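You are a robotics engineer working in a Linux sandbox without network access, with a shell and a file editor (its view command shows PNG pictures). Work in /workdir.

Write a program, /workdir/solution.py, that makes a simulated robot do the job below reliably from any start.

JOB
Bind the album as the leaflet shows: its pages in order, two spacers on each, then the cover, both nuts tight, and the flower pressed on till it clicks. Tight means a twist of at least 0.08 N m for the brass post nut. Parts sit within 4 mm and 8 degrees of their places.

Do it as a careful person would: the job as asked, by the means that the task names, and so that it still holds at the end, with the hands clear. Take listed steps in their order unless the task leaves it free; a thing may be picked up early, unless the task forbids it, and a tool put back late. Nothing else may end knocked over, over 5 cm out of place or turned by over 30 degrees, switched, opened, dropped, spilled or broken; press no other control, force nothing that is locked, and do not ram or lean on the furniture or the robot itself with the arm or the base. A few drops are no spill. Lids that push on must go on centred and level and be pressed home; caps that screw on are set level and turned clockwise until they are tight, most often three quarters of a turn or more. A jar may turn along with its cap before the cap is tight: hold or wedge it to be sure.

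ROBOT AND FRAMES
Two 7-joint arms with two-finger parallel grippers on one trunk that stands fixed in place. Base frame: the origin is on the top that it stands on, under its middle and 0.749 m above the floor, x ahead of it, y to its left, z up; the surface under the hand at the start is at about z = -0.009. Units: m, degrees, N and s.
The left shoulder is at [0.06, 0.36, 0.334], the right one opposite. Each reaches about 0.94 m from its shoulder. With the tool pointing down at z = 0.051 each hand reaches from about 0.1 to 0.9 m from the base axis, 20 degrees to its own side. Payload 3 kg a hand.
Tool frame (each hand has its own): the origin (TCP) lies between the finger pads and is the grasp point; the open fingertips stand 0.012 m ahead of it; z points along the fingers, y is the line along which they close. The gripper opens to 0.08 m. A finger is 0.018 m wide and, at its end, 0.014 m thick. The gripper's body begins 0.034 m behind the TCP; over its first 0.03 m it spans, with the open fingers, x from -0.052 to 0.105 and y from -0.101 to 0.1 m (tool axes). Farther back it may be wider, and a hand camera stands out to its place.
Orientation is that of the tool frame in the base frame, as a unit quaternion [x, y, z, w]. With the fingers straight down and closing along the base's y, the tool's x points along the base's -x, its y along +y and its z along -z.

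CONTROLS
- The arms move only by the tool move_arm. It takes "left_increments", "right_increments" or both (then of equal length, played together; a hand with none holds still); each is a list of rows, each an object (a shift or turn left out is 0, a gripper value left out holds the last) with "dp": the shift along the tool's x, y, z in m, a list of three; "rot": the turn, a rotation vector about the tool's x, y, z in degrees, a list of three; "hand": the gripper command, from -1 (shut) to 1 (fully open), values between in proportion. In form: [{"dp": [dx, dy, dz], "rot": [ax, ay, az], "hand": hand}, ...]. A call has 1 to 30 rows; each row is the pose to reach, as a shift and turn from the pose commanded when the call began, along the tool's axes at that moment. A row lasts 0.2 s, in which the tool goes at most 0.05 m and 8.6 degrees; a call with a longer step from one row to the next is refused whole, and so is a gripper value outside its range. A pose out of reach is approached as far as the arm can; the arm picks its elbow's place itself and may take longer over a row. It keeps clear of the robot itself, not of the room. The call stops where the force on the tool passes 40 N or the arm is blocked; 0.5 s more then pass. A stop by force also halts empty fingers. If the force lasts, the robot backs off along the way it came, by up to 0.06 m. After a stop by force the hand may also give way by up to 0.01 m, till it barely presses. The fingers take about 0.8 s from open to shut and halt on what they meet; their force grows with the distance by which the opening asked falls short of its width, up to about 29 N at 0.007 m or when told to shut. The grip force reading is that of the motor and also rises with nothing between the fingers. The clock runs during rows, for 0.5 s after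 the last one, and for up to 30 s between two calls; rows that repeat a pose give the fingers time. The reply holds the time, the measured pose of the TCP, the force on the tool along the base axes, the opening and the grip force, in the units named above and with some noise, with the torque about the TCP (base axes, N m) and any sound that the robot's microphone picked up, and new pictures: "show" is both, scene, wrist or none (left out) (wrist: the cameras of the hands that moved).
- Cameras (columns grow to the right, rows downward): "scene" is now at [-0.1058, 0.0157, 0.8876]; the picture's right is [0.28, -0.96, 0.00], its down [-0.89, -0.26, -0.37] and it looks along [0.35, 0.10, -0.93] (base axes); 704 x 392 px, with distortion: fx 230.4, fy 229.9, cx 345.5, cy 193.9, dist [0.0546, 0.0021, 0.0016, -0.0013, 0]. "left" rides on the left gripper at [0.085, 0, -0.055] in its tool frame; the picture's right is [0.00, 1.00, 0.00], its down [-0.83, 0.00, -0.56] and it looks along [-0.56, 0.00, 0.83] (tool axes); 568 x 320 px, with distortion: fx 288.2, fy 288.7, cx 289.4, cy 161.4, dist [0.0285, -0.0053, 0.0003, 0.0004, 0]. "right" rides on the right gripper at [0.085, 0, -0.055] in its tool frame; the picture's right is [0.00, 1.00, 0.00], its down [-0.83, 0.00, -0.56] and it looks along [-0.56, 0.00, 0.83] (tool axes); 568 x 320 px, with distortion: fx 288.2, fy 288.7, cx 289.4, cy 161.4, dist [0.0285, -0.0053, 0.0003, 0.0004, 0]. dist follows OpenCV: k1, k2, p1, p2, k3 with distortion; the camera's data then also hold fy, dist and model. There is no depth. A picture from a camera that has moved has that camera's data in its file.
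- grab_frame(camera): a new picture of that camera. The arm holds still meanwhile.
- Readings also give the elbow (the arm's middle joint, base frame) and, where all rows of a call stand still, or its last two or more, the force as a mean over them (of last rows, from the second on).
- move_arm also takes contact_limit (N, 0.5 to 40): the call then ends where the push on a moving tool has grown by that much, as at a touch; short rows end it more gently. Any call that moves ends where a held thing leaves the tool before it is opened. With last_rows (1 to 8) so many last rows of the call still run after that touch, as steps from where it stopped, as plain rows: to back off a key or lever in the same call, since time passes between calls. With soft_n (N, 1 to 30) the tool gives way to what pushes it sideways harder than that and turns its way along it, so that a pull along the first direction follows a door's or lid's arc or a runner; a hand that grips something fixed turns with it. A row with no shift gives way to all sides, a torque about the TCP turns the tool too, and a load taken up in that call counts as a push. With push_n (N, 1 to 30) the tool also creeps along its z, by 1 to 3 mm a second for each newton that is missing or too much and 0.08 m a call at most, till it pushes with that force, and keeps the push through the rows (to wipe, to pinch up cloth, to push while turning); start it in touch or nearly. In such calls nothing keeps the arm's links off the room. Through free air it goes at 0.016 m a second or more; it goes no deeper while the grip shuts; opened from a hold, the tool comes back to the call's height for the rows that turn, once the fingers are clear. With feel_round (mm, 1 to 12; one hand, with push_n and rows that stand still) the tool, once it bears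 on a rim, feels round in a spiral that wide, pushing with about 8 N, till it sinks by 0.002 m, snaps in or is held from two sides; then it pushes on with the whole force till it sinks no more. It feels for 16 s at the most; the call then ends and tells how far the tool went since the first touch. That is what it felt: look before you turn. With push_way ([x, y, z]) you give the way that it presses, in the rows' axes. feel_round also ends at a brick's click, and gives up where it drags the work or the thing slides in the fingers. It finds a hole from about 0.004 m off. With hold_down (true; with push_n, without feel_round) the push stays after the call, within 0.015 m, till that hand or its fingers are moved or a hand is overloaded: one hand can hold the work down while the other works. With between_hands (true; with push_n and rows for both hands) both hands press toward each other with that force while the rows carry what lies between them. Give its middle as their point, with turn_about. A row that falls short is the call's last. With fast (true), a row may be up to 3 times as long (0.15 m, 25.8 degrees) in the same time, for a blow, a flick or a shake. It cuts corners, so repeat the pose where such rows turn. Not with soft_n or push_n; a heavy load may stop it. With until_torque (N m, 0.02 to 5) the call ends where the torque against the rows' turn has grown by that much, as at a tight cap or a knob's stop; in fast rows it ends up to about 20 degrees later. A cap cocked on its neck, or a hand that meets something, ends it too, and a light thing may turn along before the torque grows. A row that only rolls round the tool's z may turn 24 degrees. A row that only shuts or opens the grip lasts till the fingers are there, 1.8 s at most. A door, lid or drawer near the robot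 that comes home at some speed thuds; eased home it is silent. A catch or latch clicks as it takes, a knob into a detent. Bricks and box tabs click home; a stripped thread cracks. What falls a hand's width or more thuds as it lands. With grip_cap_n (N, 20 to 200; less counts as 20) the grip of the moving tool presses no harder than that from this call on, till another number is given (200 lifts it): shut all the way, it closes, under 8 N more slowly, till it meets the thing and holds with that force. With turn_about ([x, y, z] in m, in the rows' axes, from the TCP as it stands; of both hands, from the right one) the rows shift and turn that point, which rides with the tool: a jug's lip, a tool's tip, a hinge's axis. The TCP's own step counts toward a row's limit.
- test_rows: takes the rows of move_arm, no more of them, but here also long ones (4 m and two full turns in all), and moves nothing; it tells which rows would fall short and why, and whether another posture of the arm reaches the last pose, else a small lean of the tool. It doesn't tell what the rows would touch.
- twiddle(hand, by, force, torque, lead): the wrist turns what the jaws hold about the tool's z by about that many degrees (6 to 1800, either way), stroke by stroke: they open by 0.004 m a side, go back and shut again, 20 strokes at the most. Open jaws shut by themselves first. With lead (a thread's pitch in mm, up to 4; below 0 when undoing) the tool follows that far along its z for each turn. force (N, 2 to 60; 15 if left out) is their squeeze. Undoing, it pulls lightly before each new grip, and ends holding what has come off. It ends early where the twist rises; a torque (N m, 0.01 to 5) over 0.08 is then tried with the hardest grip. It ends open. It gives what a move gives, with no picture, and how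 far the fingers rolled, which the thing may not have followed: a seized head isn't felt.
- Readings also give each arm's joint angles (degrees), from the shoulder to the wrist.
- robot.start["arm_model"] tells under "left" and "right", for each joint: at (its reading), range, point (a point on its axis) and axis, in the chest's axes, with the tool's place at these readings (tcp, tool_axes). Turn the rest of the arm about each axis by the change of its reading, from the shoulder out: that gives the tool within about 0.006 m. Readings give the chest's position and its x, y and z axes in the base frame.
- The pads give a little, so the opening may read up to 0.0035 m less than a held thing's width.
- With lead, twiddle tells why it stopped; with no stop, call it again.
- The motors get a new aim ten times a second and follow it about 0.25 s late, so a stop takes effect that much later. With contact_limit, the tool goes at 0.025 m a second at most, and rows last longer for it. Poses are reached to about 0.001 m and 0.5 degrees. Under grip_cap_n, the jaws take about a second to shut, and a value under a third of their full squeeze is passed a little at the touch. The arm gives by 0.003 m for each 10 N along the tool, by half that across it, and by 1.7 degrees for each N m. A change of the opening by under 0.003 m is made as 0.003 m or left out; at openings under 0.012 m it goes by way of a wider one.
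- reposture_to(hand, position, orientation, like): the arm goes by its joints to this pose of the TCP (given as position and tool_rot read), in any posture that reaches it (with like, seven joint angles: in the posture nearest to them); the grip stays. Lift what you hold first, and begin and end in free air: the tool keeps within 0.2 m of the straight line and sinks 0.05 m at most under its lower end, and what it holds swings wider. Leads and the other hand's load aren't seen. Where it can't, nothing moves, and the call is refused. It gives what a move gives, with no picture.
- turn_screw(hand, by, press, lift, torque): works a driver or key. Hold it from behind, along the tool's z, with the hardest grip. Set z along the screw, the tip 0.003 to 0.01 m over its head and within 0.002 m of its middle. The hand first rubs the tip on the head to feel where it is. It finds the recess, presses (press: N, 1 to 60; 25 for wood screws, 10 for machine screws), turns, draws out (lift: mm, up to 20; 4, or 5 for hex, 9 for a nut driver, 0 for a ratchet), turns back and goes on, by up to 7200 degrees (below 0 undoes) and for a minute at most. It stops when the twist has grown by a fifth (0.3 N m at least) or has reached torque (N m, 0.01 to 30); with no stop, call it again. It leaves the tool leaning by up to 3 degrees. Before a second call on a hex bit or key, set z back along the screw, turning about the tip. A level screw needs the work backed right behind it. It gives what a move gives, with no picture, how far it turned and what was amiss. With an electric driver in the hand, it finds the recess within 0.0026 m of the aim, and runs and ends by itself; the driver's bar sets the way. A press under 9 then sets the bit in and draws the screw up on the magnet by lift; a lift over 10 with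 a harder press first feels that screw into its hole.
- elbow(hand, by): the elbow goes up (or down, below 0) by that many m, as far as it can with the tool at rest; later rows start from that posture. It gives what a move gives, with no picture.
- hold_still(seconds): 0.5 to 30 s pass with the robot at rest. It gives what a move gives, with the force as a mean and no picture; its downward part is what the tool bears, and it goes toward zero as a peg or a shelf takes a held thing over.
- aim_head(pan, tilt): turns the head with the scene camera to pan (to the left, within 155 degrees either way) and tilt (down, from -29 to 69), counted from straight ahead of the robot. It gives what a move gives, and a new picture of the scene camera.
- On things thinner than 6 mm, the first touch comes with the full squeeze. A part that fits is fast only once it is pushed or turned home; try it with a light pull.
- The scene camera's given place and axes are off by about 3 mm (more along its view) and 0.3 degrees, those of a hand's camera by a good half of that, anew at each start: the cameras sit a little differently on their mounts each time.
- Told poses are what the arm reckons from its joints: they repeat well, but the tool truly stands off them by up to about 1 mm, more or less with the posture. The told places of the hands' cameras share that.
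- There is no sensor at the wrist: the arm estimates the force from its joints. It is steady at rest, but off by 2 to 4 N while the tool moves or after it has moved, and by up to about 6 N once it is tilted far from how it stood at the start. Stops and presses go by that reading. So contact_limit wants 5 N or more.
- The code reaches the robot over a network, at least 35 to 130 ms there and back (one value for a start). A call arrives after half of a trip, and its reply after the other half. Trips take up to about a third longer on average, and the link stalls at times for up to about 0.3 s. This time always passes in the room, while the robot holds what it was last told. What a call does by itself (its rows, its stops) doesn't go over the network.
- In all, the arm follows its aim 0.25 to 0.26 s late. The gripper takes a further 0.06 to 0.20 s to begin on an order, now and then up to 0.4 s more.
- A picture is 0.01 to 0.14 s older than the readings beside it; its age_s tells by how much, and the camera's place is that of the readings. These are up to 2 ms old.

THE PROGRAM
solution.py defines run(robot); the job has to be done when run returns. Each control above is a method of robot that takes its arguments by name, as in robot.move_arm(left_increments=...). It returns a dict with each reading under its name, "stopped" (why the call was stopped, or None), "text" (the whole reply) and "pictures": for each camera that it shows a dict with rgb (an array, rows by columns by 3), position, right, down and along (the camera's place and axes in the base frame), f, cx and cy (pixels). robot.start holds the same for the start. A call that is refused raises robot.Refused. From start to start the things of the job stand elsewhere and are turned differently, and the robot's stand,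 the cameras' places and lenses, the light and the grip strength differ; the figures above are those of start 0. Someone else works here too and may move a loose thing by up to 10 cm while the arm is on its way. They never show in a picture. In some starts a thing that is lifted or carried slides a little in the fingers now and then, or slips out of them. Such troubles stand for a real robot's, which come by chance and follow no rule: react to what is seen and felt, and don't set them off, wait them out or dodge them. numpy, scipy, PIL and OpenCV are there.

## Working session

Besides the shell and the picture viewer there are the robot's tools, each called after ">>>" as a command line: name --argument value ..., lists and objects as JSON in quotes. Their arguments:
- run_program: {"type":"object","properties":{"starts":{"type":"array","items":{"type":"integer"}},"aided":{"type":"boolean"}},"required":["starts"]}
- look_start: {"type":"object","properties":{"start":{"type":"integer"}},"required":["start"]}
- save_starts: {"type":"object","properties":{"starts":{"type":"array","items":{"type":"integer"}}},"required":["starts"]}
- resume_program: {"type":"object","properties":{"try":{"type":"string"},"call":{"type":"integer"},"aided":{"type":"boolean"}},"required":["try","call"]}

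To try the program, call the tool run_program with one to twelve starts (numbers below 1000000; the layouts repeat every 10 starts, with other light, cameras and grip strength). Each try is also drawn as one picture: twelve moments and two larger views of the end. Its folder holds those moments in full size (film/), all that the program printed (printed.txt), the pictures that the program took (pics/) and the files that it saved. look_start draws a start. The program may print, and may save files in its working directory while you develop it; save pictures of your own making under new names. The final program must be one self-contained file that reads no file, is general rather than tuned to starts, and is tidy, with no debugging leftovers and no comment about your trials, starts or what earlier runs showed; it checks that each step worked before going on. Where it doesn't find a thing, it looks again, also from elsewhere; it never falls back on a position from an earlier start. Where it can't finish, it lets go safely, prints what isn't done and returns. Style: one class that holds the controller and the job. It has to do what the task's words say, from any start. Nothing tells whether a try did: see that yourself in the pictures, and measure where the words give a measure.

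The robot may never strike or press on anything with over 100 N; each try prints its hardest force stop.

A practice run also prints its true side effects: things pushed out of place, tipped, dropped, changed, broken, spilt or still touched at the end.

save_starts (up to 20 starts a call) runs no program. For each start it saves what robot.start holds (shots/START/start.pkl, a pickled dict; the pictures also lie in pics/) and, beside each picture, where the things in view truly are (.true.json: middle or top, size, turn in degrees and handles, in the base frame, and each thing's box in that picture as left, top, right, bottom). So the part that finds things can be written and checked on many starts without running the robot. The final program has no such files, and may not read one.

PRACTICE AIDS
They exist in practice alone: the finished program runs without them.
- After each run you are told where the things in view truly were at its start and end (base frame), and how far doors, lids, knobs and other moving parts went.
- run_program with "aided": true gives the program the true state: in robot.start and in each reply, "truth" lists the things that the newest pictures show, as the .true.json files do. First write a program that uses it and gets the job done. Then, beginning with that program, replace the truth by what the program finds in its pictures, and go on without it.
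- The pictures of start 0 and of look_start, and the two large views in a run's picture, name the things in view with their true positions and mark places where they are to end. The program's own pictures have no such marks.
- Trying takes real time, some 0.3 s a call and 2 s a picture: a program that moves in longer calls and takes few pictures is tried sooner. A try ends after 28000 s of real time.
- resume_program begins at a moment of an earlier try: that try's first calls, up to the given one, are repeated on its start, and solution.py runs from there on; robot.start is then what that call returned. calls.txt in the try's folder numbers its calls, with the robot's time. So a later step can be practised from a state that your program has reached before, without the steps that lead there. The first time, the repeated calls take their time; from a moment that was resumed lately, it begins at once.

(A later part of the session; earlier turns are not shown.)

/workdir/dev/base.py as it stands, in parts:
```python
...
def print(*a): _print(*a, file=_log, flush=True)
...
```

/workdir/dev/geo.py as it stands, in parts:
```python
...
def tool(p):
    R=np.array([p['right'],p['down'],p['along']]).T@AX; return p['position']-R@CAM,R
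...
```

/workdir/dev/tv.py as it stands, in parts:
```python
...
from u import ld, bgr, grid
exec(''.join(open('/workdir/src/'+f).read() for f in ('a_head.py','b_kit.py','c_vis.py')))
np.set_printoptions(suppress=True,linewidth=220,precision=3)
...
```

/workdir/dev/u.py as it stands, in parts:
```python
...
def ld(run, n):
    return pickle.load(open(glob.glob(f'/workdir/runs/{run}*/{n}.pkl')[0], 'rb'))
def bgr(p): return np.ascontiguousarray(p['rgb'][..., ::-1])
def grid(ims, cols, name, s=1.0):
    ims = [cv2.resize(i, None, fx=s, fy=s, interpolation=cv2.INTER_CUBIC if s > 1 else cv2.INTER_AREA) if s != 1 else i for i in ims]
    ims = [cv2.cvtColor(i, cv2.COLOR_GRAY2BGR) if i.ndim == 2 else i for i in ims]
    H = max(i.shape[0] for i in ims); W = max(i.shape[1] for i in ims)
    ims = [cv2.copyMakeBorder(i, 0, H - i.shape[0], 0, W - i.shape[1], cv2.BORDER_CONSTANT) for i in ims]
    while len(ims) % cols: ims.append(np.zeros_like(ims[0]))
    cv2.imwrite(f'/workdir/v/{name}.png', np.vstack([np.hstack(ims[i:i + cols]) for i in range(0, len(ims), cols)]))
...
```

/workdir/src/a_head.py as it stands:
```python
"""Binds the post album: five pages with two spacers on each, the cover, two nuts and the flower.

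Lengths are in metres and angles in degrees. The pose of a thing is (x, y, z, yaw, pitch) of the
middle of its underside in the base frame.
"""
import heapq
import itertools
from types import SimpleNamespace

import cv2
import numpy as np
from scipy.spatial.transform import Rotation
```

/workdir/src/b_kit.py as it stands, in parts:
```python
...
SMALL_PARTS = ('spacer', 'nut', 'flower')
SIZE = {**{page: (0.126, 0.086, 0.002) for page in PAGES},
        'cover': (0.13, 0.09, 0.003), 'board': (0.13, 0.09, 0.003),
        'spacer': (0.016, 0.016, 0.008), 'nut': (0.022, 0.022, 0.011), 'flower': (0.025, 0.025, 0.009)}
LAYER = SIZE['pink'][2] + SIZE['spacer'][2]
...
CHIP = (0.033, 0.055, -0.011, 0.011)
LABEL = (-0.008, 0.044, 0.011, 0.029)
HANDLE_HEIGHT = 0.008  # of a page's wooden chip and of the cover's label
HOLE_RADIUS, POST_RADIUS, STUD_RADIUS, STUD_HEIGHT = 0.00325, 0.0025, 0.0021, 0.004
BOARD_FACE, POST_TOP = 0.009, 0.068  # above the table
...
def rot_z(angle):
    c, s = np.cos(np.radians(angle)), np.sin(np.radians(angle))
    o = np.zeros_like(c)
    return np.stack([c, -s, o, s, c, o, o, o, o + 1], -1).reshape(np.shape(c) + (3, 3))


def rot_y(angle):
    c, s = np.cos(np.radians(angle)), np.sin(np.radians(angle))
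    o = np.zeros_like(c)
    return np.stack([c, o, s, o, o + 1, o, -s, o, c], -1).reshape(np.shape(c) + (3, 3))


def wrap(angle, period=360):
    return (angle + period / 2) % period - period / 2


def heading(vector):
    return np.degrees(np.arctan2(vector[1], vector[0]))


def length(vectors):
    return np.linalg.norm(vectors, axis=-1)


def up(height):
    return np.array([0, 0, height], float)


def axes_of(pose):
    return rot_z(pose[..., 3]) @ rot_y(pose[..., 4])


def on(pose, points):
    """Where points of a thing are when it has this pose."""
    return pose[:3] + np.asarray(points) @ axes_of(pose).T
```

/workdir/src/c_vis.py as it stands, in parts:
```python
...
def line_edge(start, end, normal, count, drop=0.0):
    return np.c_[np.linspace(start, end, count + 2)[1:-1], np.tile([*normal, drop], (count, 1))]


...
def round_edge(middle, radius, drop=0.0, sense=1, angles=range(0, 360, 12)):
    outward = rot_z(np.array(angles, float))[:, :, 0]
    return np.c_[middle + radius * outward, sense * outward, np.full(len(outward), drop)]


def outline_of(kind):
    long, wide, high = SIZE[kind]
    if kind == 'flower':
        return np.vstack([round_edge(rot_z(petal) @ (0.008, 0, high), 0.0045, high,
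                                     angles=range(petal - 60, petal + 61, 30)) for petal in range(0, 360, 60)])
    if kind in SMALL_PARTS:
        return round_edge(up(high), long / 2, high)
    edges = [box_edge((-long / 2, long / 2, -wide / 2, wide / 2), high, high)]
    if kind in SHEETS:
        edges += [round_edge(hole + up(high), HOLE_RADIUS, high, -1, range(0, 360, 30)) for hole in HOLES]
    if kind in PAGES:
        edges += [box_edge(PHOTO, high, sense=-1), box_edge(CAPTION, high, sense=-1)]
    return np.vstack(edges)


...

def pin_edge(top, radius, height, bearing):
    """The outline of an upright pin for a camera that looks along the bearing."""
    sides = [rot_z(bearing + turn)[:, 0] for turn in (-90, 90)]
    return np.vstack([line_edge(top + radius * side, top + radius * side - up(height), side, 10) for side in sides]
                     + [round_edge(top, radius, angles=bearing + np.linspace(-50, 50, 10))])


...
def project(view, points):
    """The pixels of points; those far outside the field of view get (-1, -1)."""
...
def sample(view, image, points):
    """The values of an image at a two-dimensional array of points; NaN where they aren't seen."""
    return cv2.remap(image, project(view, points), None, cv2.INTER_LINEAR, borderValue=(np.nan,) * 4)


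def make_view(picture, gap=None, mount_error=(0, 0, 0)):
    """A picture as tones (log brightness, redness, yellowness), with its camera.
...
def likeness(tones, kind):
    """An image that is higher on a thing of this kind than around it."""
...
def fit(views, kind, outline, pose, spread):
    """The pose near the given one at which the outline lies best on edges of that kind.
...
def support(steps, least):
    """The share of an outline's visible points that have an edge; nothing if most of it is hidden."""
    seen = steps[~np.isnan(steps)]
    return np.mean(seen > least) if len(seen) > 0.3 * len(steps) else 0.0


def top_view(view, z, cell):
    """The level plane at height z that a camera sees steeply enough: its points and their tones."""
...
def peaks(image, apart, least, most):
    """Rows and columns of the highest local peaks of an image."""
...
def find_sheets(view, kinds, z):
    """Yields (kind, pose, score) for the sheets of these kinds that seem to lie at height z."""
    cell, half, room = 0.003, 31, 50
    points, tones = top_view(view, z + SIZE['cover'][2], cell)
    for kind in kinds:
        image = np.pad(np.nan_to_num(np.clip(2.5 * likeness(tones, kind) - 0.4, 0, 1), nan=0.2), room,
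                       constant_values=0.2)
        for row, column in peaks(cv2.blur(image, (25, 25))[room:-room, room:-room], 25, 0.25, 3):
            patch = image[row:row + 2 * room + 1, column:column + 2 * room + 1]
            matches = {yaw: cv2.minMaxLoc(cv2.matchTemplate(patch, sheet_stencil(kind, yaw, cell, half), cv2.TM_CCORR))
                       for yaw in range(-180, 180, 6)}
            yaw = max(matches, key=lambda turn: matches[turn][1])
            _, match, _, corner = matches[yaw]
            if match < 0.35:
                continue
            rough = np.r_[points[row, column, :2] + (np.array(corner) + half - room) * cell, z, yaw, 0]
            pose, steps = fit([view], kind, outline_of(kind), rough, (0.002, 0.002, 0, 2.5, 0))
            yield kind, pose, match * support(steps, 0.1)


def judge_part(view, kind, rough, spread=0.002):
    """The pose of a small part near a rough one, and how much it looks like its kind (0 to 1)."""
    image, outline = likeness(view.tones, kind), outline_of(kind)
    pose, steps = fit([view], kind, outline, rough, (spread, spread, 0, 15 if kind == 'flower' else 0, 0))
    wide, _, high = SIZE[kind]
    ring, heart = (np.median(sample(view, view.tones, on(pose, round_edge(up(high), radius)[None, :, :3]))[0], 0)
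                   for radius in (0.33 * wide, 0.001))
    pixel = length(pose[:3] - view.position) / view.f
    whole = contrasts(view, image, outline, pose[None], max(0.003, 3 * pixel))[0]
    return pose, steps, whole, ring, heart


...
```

View /workdir/v/a.png

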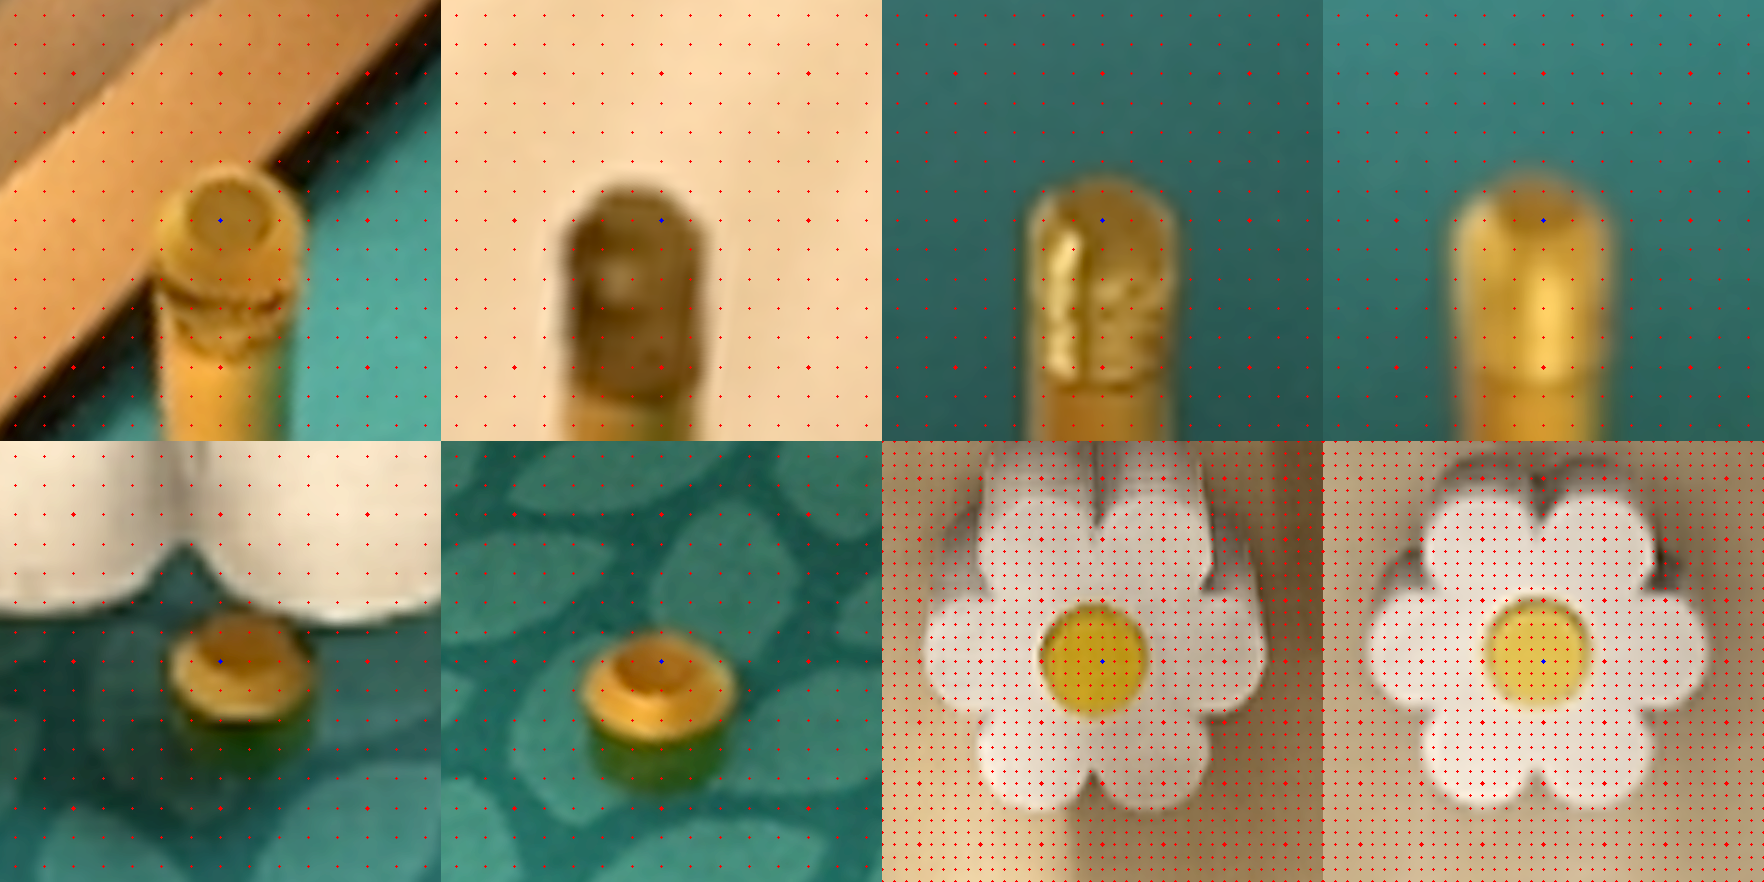

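```bash
cd /workdir/dev && cat > tv7.py <<'EOF'
from tv import *
ims=[]
def ring(c,r,z): return np.array(c+[z])+r*rot_z(np.arange(0,360,8.))[:,:,0]
def show(s,n,c,pts,w=150,h=120,S=3):
    d=ld(f'007_start{s}',n); v=make_view(d['pic'])
    im=cv2.resize((255*(bgr(d['pic'])/255.)**.5).astype(np.uint8),None,fx=S,fy=S,interpolation=cv2.INTER_CUBIC)
    for P,col in zip(pts,[(0,0,255),(0,255,0),(255,255,0),(255,0,255)]):
        for u,t in project(v,P): cv2.circle(im,(int((u+.5)*S),int((t+.5)*S)),1,col,-1)
    u,t=project(v,np.array(c)); ims.append(cv2.getRectSubPix(im,(w*S,h*S),(float(np.clip(u,w/2,v.tones.shape[1]-w/2)*S),float(np.clip(t,h/2,v.tones.shape[0]-h/2)*S))))
M=[ring([0,0],.055,0),ring([0,0],.055,.04),np.array([(x,y,z) for x in np.arange(-.1,.036,.015) for y in(-.03,.03) for z in (.1,)])]
for n in ('left2','left3','right2','right3'): show(12,n,[0,0,.05],M)
for s,n,c,y in ((16,'left3',[.137,.28,0],.36),(16,'left4',[.137,.28,0],.36),(16,'right2',[.137,.28,0],.36),(18,'right4',[.158,-.401,0],-.36),(18,'right5',[.158,-.401,0],-.36),(14,'left4',[.17,.37,0],.36),(10,'left5',[.08,.5,0],.36),(15,'right4',[.16,-.36,0],-.36)):
    show(s,n,c,[ring([.06,y],.072,0),ring([.06,y],.06,.1)])
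grid(ims,4,'a')
EOF
python3 tv7.py
```

```text
(no output)
```

View /workdir/v/a.png

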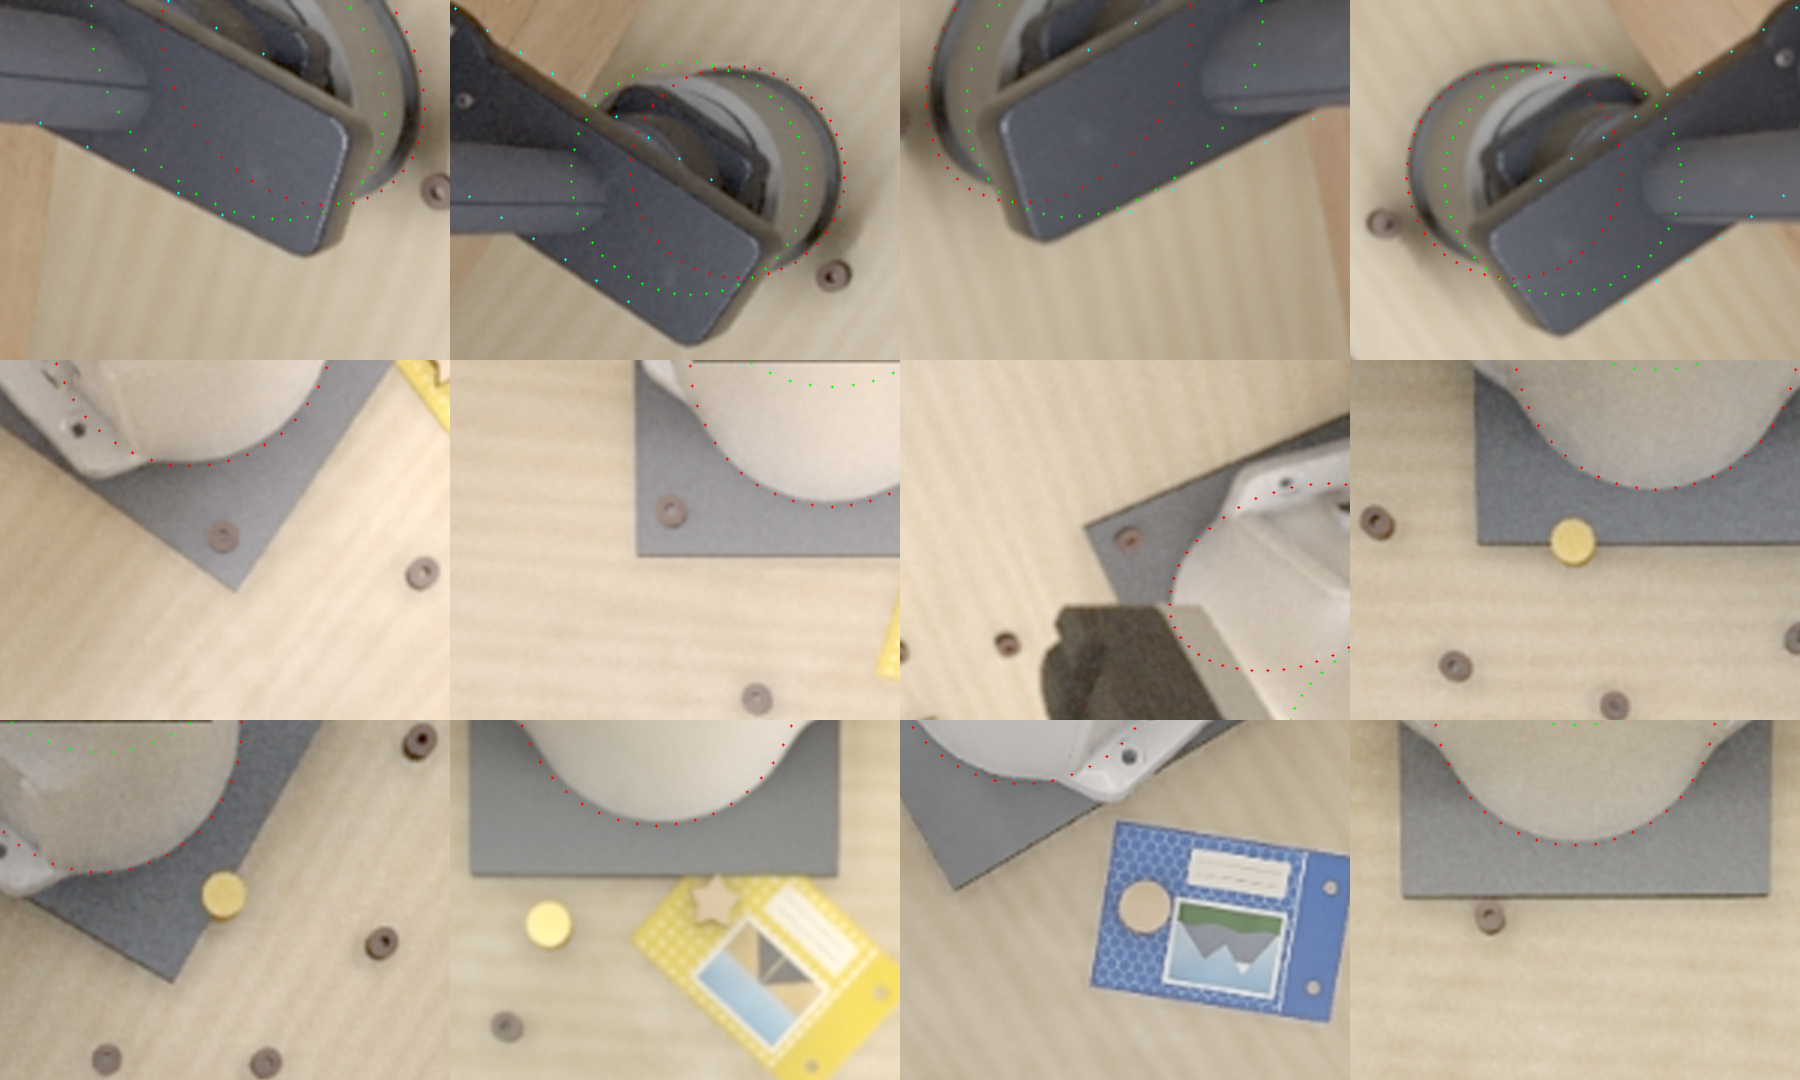

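```bash
cd /workdir/src && python3 - <<'EOF'
s=open('b_kit.py').read()
s=s.replace("'flower': (0.025, 0.025, 0.009)","'flower': (0.0276, 0.0276, 0.009)")
s=s.replace("HOLE_RADIUS, POST_RADIUS, STUD_RADIUS, STUD_HEIGHT = 0.00325, 0.0025, 0.0021, 0.004","HOLE_RADIUS, PIN_RADIUS, PETAL_RADIUS, HEART_RADIUS = 0.00325, 0.0024, 0.0047, 0.0044\nCHAMFER = 0.001  # at the tips of the posts and the stud\nSTUD_HEIGHT = 0.004")
s+='''def block(pose, size, rounding=0.0):
    """A solid that stands on the pose: a box, or with rounding an upright cylinder."""
    half = np.array(size, float) / 2
    return on(pose, up(half[2])), axes_of(pose), half - (rounding, rounding, 0), rounding


def distance_to(blocks, points):
    """From each point to the nearest of the solids; 0 inside of one."""
    nearest = np.full(np.shape(points)[:-1], np.inf)
    for middle, axes, half, rounding in blocks:
        out = np.maximum(np.abs((points - middle) @ axes) - half, 0)
        nearest = np.minimum(nearest, np.hypot(np.maximum(length(out[..., :2]) - rounding, 0), out[..., 2]))
    return nearest


def blocks_of(kind, pose):
    if kind in SMALL_PARTS:
        return [block(pose, SIZE[kind], SIZE[kind][0] / 2)]
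    size = (0.052, 0.018, HANDLE_HEIGHT) if kind == 'cover' else (0.027, 0.027, HANDLE_HEIGHT)
    return [block(pose, SIZE[kind]), block(shifted(pose, handle_of(kind)), size)]


def handle_of(kind):
    """The foot of what the fingers take, in the thing's own frame."""
    if kind in SMALL_PARTS:
        return np.zeros(3)
    x0, x1, y0, y1 = LABEL if kind == 'cover' else CHIP
    return np.array([(x0 + x1) / 2, (y0 + y1) / 2, SIZE[kind][2]])


def underside(kind):
    """Points spread over the underside of a thing."""
    long, wide, _ = SIZE[kind]
    return np.array(list(itertools.product(np.linspace(-long / 2, long / 2, 2 + int(long / 0.02)),
                                           np.linspace(-wide / 2, wide / 2, 2 + int(wide / 0.02)), [0])))


'''
s=s.replace('''def block(pose''','''def shifted(pose, point):
    """The pose of a point of a thing."""
    return np.r_[on(pose, point), pose[3:]]


def block(pose''')
open('b_kit.py','w').write(s)
s=open('c_vis.py').read()
s=s.replace("rot_z(petal) @ (0.008, 0, high), 0.0045, high","rot_z(petal) @ (long / 2 - PETAL_RADIUS, 0, high), PETAL_RADIUS, high")
a=s.index('def pin_edge('); b=s.index('# -----',a)
s=s[:a]+'''def pin_outline(height, bearing):
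    """A post or the stud from its tip down, for a camera that looks along the bearing."""
    sides = [rot_z(bearing + turn)[:, 0] for turn in (-90, 90)]
    return np.vstack([line_edge(PIN_RADIUS * side - up(CHAMFER), PIN_RADIUS * side - up(height), side, 10)
                      for side in sides]
                     + [round_edge(-up(CHAMFER), PIN_RADIUS, angles=bearing + np.linspace(-70, 70, 14))])


'''+s[b:]
a=s.index('def judge_part('); 
s=s[:a]+'''def judge(view, kind, rough, doubt=0.002):
    """The pose of a thing near a rough one, and how much it looks like its kind there (0 to 1)."""
    outline = outline_of(kind)
    turn = {'spacer': 0, 'nut': 0, 'flower': 15}.get(kind, 2.5)
    pose, steps = fit([view], kind, outline, rough, (doubt, doubt, 0, turn, 0))
    if kind not in SMALL_PARTS or not support(steps, 0.1):
        return pose, support(steps, 0.1)
    wide, _, high = SIZE[kind]
    face, heart = (sample(view, view.tones, on(pose, round_edge(up(high), radius)[None, :, :3]))[0]
                   for radius in (0.33 * wide, 0.001))
    light, red, yellow = np.median(face[np.isfinite(face[:, 0])], 0) if np.isfinite(face).any() else face[0]
    spot = np.median(heart, 0) - (light, red, yellow)
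    coloured = {'spacer': 0 < red < 0.6 and -0.2 < yellow < 0.25 and spot[0] < 0.3,
                'nut': -0.2 < red < 0.6 and (yellow > 0.15 or light > 5.35) and np.abs(spot).max() < 0.15,
                'flower': -0.2 < red < 0.08 and -0.3 < yellow < 0.05 and spot[2] > 0.12}[kind]
    return pose, coloured * support(steps, max(0.12, 0.3 * np.nanmedian(steps)))


def find_small_parts(view, z, possible):
    """Yields (kind, pose, score) for the small parts that seem to lie at height z, where that is possible."""
    cell = 0.002
    points, tones = top_view(view, z + 0.005, cell)
    for kind in SMALL_PARTS:
        image = likeness(tones, kind)
        image = np.nan_to_num(image, nan=np.nanmedian(image))
        radius = SIZE[kind][0] / 2 / cell
        blurred = cv2.GaussianBlur(image, (0, 0), radius / 2.5)
        around = [np.roll(blurred, np.round(2 * radius * rot_z(turn)[:2, 0]).astype(int), (0, 1))
                  for turn in range(0, 360, 30)]
        for row, column in peaks(blurred - np.sort(around, 0)[-2], 2 * radius, 0.12, 40):
            rough = np.r_[points[row, column, :2], z, 0, 0]
            if possible(rough[:3]):
                yield kind, *judge(view, kind, rough)


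'''
s=s.replace('''            pose, steps = fit([view], kind, outline_of(kind), rough, (0.002, 0.002, 0, 2.5, 0))
            yield kind, pose, match * support(steps, 0.1)''','''            pose, score = judge(view, kind, rough)
            yield kind, pose, match * score''')
open('c_vis.py','w').write(s)
EOF
cat > d_arm.py <<'EOF'
# ---------------------------------------------------------------------------- the arms
# The figures are those of the right arm; the left one is its mirror image.

HANDS = ('left', 'right')
OTHER = {'left': 'right', 'right': 'left'}
MIRROR = {'left': np.diag([1.0, -1.0, 1.0]), 'right': np.eye(3)}
FOOT, SHOULDER = np.array([0.06, -0.36, 0]), np.array([0.06, -0.36, 0.334])
UPPER_ARM, FOREARM, WRIST = np.array([(0.0825, 0, 0.316), (-0.0825, 0, 0.384), (-0.088, 0, 0.207)])
JOINT_ENDS = np.array([(-164, 164), (-99, 99), (-164, 164), (30, 174), (-164, 164), (-33, 179), (-209, 119)])
FINGERTIP, FINGER_HALF_WIDTH, PALM, FULL_GAP = 0.012, 0.009, 0.034, 0.08

# Balls that cover the arm: link, middle in the link's frame, radius. Link 7 is the tool.
BALLS = np.array(
    [(0, 0, 0, .01, .072), (0, 0, 0, .055, .066), (0, 0, 0, .1, .06), (0, -.06, 0, .07, .06),
     (0, -.09, .03, .02, .065), (0, -.09, -.03, .02, .065), (0, 0, .065, -.005, .032), (0, 0, -.065, -.005, .032),
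     (1, 0, 0, -.19, .057), (1, 0, 0, -.15, .057), (1, 0, -.015, -.115, .057), (1, 0, -.05, -.06, .052),
     (1, 0, -.075, 0, .056), (1, 0, -.025, 0, .057),
     (2, 0, .025, 0, .057), (2, 0, .075, 0, .056), (2, 0, .05, .06, .052), (2, 0, .012, .12, .057),
     (2, 0, 0, .17, .057),
     (3, 0, 0, .216, .057), (3, .015, .015, .256, .052), (3, .0825, .06, .316, .052), (3, .0825, .02, .316, .052),
     (4, 0, -.02, 0, .052), (4, 0, -.06, 0, .052), (4, -.0825, 0, .095, .056), (4, -.07, -.015, .06, .052),
     (5, 0, 0, -.22, .054), (5, 0, .05, -.18, .04), (5, 0, .075, -.13, .032), (5, 0, .085, -.085, .034),
     (5, 0, .09, -.045, .037), (5, 0, .08, 0, .05), (5, 0, .035, 0, .05), (5, 0, -.005, 0, .05),
     (6, -.088, 0, -.035, .047), (6, -.088, 0, .01, .047), (7, 0, 0, -.16, .046), (7, 0, 0, -.13, .046),
     (7, .09, 0, -.064, .025), (7, .06, 0, -.09, .015), (7, -.028, 0, -.065, .026), (7, 0, -.065, -.125, .028)]
    + [(7, 0, y, z, r) for y in (-.077, -.04, 0, .04, .077) for z, r in ((-.058, .025), (-.088, .028))]
    + [(7, 0, side * y, z, r) for side in (-1, 1) for y, z, r in ((.021, 0, .013), (.03, -.025, .016))])
LINK, RADIUS = BALLS[:, 0].astype(int), BALLS[:, 4]
MAY_MEET = np.nonzero((LINK[:, None] <= 2) & (LINK >= 5) | (LINK[:, None] == 5) & (LINK == 7) & (BALLS[:, 3] > -.1))
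MAST = [block(np.array([0, 0, -0.01, 0, 0]), (0.108, 0.108, 0.065), 0.054),
        block(np.array([-0.045, 0, 0.05, 0, 0]), (0.17, 0.07, 0.07)),
        block(np.array([-0.025, 0, 0.12, 0, -7]), (0.05, 0.05, 0.68)),
        block(np.array([-0.12, 0, 0.78, 0, 0]), (0.2, 0.2, 0.2))]


def tool_axes(yaw, lean=0.0):
    """Fingers down with the camera looking along yaw; leaning turns the camera to look more steeply."""
    return rot_z(yaw) @ rot_y(180 + lean)


def turn_between(start, end):
    """The rotation vector from one orientation to another, about the first one's axes."""
    return Rotation.from_matrix(np.swapaxes(start, -1, -2) @ end).as_rotvec(degrees=True)


def link_frames(hand, joints):
    """Origins and axes of the foot, the six links and the tool, for each row of joint angles."""
    joints = np.atleast_2d(joints)
    axes = [rot_z(np.zeros(len(joints)))]
    for number in range(7):
        axes.append(axes[-1] @ (rot_y if number % 2 else rot_z)(joints[:, number]))
    shoulder = axes[0] @ SHOULDER
    elbow = shoulder + axes[3] @ UPPER_ARM
    wrist = elbow + axes[4] @ FOREARM
    origins = [axes[0] @ FOOT, shoulder, shoulder, shoulder, elbow, wrist, wrist, wrist + axes[6] @ WRIST]
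    return np.stack(origins, 1) @ MIRROR[hand], MIRROR[hand] @ np.stack(axes, 1) @ MIRROR[hand]


def ball_middles(hand, joints):
    origins, axes = link_frames(hand, joints)
    return origins[:, LINK] + np.einsum('nkij,kj->nki', axes[:, LINK], BALLS[:, 1:4] @ MIRROR[hand])


def joint_room(joints):
    """How far the joint that is nearest to an end is from it."""
    return np.minimum(joints - JOINT_ENDS[:, 0], JOINT_ENDS[:, 1] - joints).min(-1)


def awkwardness(joints):
    """A cost for a swung elbow, a stretched arm and joints near their ends."""
    return (np.abs(joints[..., 2]) / 60 + np.abs(joints[..., 4]) / 30
            + np.maximum(0, 65 - joints[..., 3]) / 20 + np.maximum(0, 8 - joint_room(joints)) / 2)


def postures(hand, position, axes):
    """Joint angles that reach a pose of the tool, the least awkward first."""
    position, axes = MIRROR[hand] @ position, MIRROR[hand] @ axes @ MIRROR[hand]
    plain = heading(position - SHOULDER) - heading(np.cross(axes[:, 1], up(1)))
    q7 = np.arange(JOINT_ENDS[6, 0] - 1, JOINT_ENDS[6, 1], 3.0) + plain % 3
    frame6 = axes @ rot_z(-q7)
    reach = position - frame6 @ WRIST - SHOULDER
    upper, fore = length(UPPER_ARM), length(FOREARM)
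    found = []
    with np.errstate(invalid='ignore'):
        q4 = np.degrees(np.arccos((length(reach) ** 2 - upper ** 2 - fore ** 2) / (2 * upper * fore))
                        + np.arctan2(UPPER_ARM[0], UPPER_ARM[2]) - np.arctan2(FOREARM[0], FOREARM[2]))
        reach4, reach6 = rot_y(-q4) @ UPPER_ARM + FOREARM, np.einsum('nji,nj->ni', frame6, reach)
        for wrist_side, shoulder_side in itertools.product((1, -1), repeat=2):
            q6 = np.degrees(wrist_side * np.arccos(reach4[:, 2] / np.hypot(reach6[:, 0], reach6[:, 2]))
                            - np.arctan2(reach6[:, 0], reach6[:, 2]))
            q5 = wrap(heading(reach4.T) - heading(np.einsum('nij,nj->in', rot_y(q6), reach6)))
            frame3 = frame6 @ rot_y(-q6) @ rot_z(-q5) @ rot_y(-q4)
            q1 = heading(shoulder_side * frame3[:, :, 2].T)
            q2 = shoulder_side * np.degrees(np.arccos(frame3[:, 2, 2]))
            q3 = heading(shoulder_side * (frame3[:, 2] * (-1, 1, 1)).T)
            found.append(np.stack([q1, q2, q3, q4, q5, wrap(q6), q7], 1))
    found = np.vstack(found)
    found = found[joint_room(found) > 3]
    return found[np.argsort(awkwardness(found))]


def follow(hand, joints, position, axes):
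    """Where these postures go when rows take the tool to a nearby pose: by the least joint motion."""
    for _ in range(3):
        origins, frames = link_frames(hand, joints)
        hinges = np.stack([frames[:, k + 1, :, 1] if k % 2 else MIRROR[hand][1, 1] * frames[:, k + 1, :, 2]
                           for k in range(7)], 1)
        jacobian = np.dstack([np.cross(hinges, origins[:, 7:] - origins[:, 1:]), hinges])
        error = np.c_[position - origins[:, 7], Rotation.from_matrix(axes @ frames[:, 7].transpose(0, 2, 1)).as_rotvec()]
        joints = joints + np.degrees(np.einsum('ni,nij->nj', error, np.linalg.pinv(jacobian)))
    return joints


def ring_posture(hand, inward, radius, height, lean=0.0):
    """The plain posture with the tool at this bearing and distance from the arm's own foot."""
    yaw = inward * MIRROR[hand][1, 1]
    return postures(hand, MIRROR[hand] @ FOOT + rot_z(yaw) @ (radius, 0, height), tool_axes(yaw, lean))[0]


EOF
cd ../dev && cat > ta.py <<'EOF'
exec(''.join(open('/workdir/src/'+f).read() for f in ('a_head.py','b_kit.py','c_vis.py','d_arm.py')))
import time
np.set_printoptions(suppress=True,linewidth=220,precision=2)
for h in HANDS:
    print(ring_posture(h,-60,.36,.38),ring_posture(h,55,.27,.36,32))
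    Q=postures(h,np.array([.3,.1,.05]),tool_axes(-40,20)); o,a=link_frames(h,Q); print(len(Q),np.abs(o[:,7]-[.3,.1,.05]).max(),np.abs(a[:,7]-tool_axes(-40,20)).max(),Q[0])
    t=time.time(); Q2=follow(h,Q[:10],np.array([.3,.1,.07]),tool_axes(-45,20)); t=time.time()-t; o,a=link_frames(h,Q2); print(np.abs(o[:,7]-[.3,.1,.07]).max(),np.abs(a[:,7]-tool_axes(-45,20)).max(),t)
from u import *
grid([bgr(ld('002_start1',n)['pic'])[::-1,::-1] for n in ('leaf4','leaf5','leaf6','leaf3')],2,'a',1.5)
EOF
python3 ta.py
```

```text
[-60.   -35.69  -0.   145.39   0.    70.3    0.  ] [ 55.   -29.13  -0.   141.23   0.    99.9    0.  ]
57 4.996003610813204e-16 6.661338147750939e-16 [ 43.02  13.96   3.38 150.04   2.36  35.93   4.29]
1.1667472543663848e-11 2.896052841983021e-11 0.0014698505401611328
[-60.   -35.69  -0.   145.39   0.    70.3    0.  ] [ 55.   -29.13  -0.   141.23   0.    99.9    0.  ]
39 4.996003610813204e-16 4.440892098500626e-16 [ 18.    33.39  37.99 133.98   0.62  18.19  90.45]
7.856659767213614e-12 2.2909785180047493e-11 0.0010666847229003906
```

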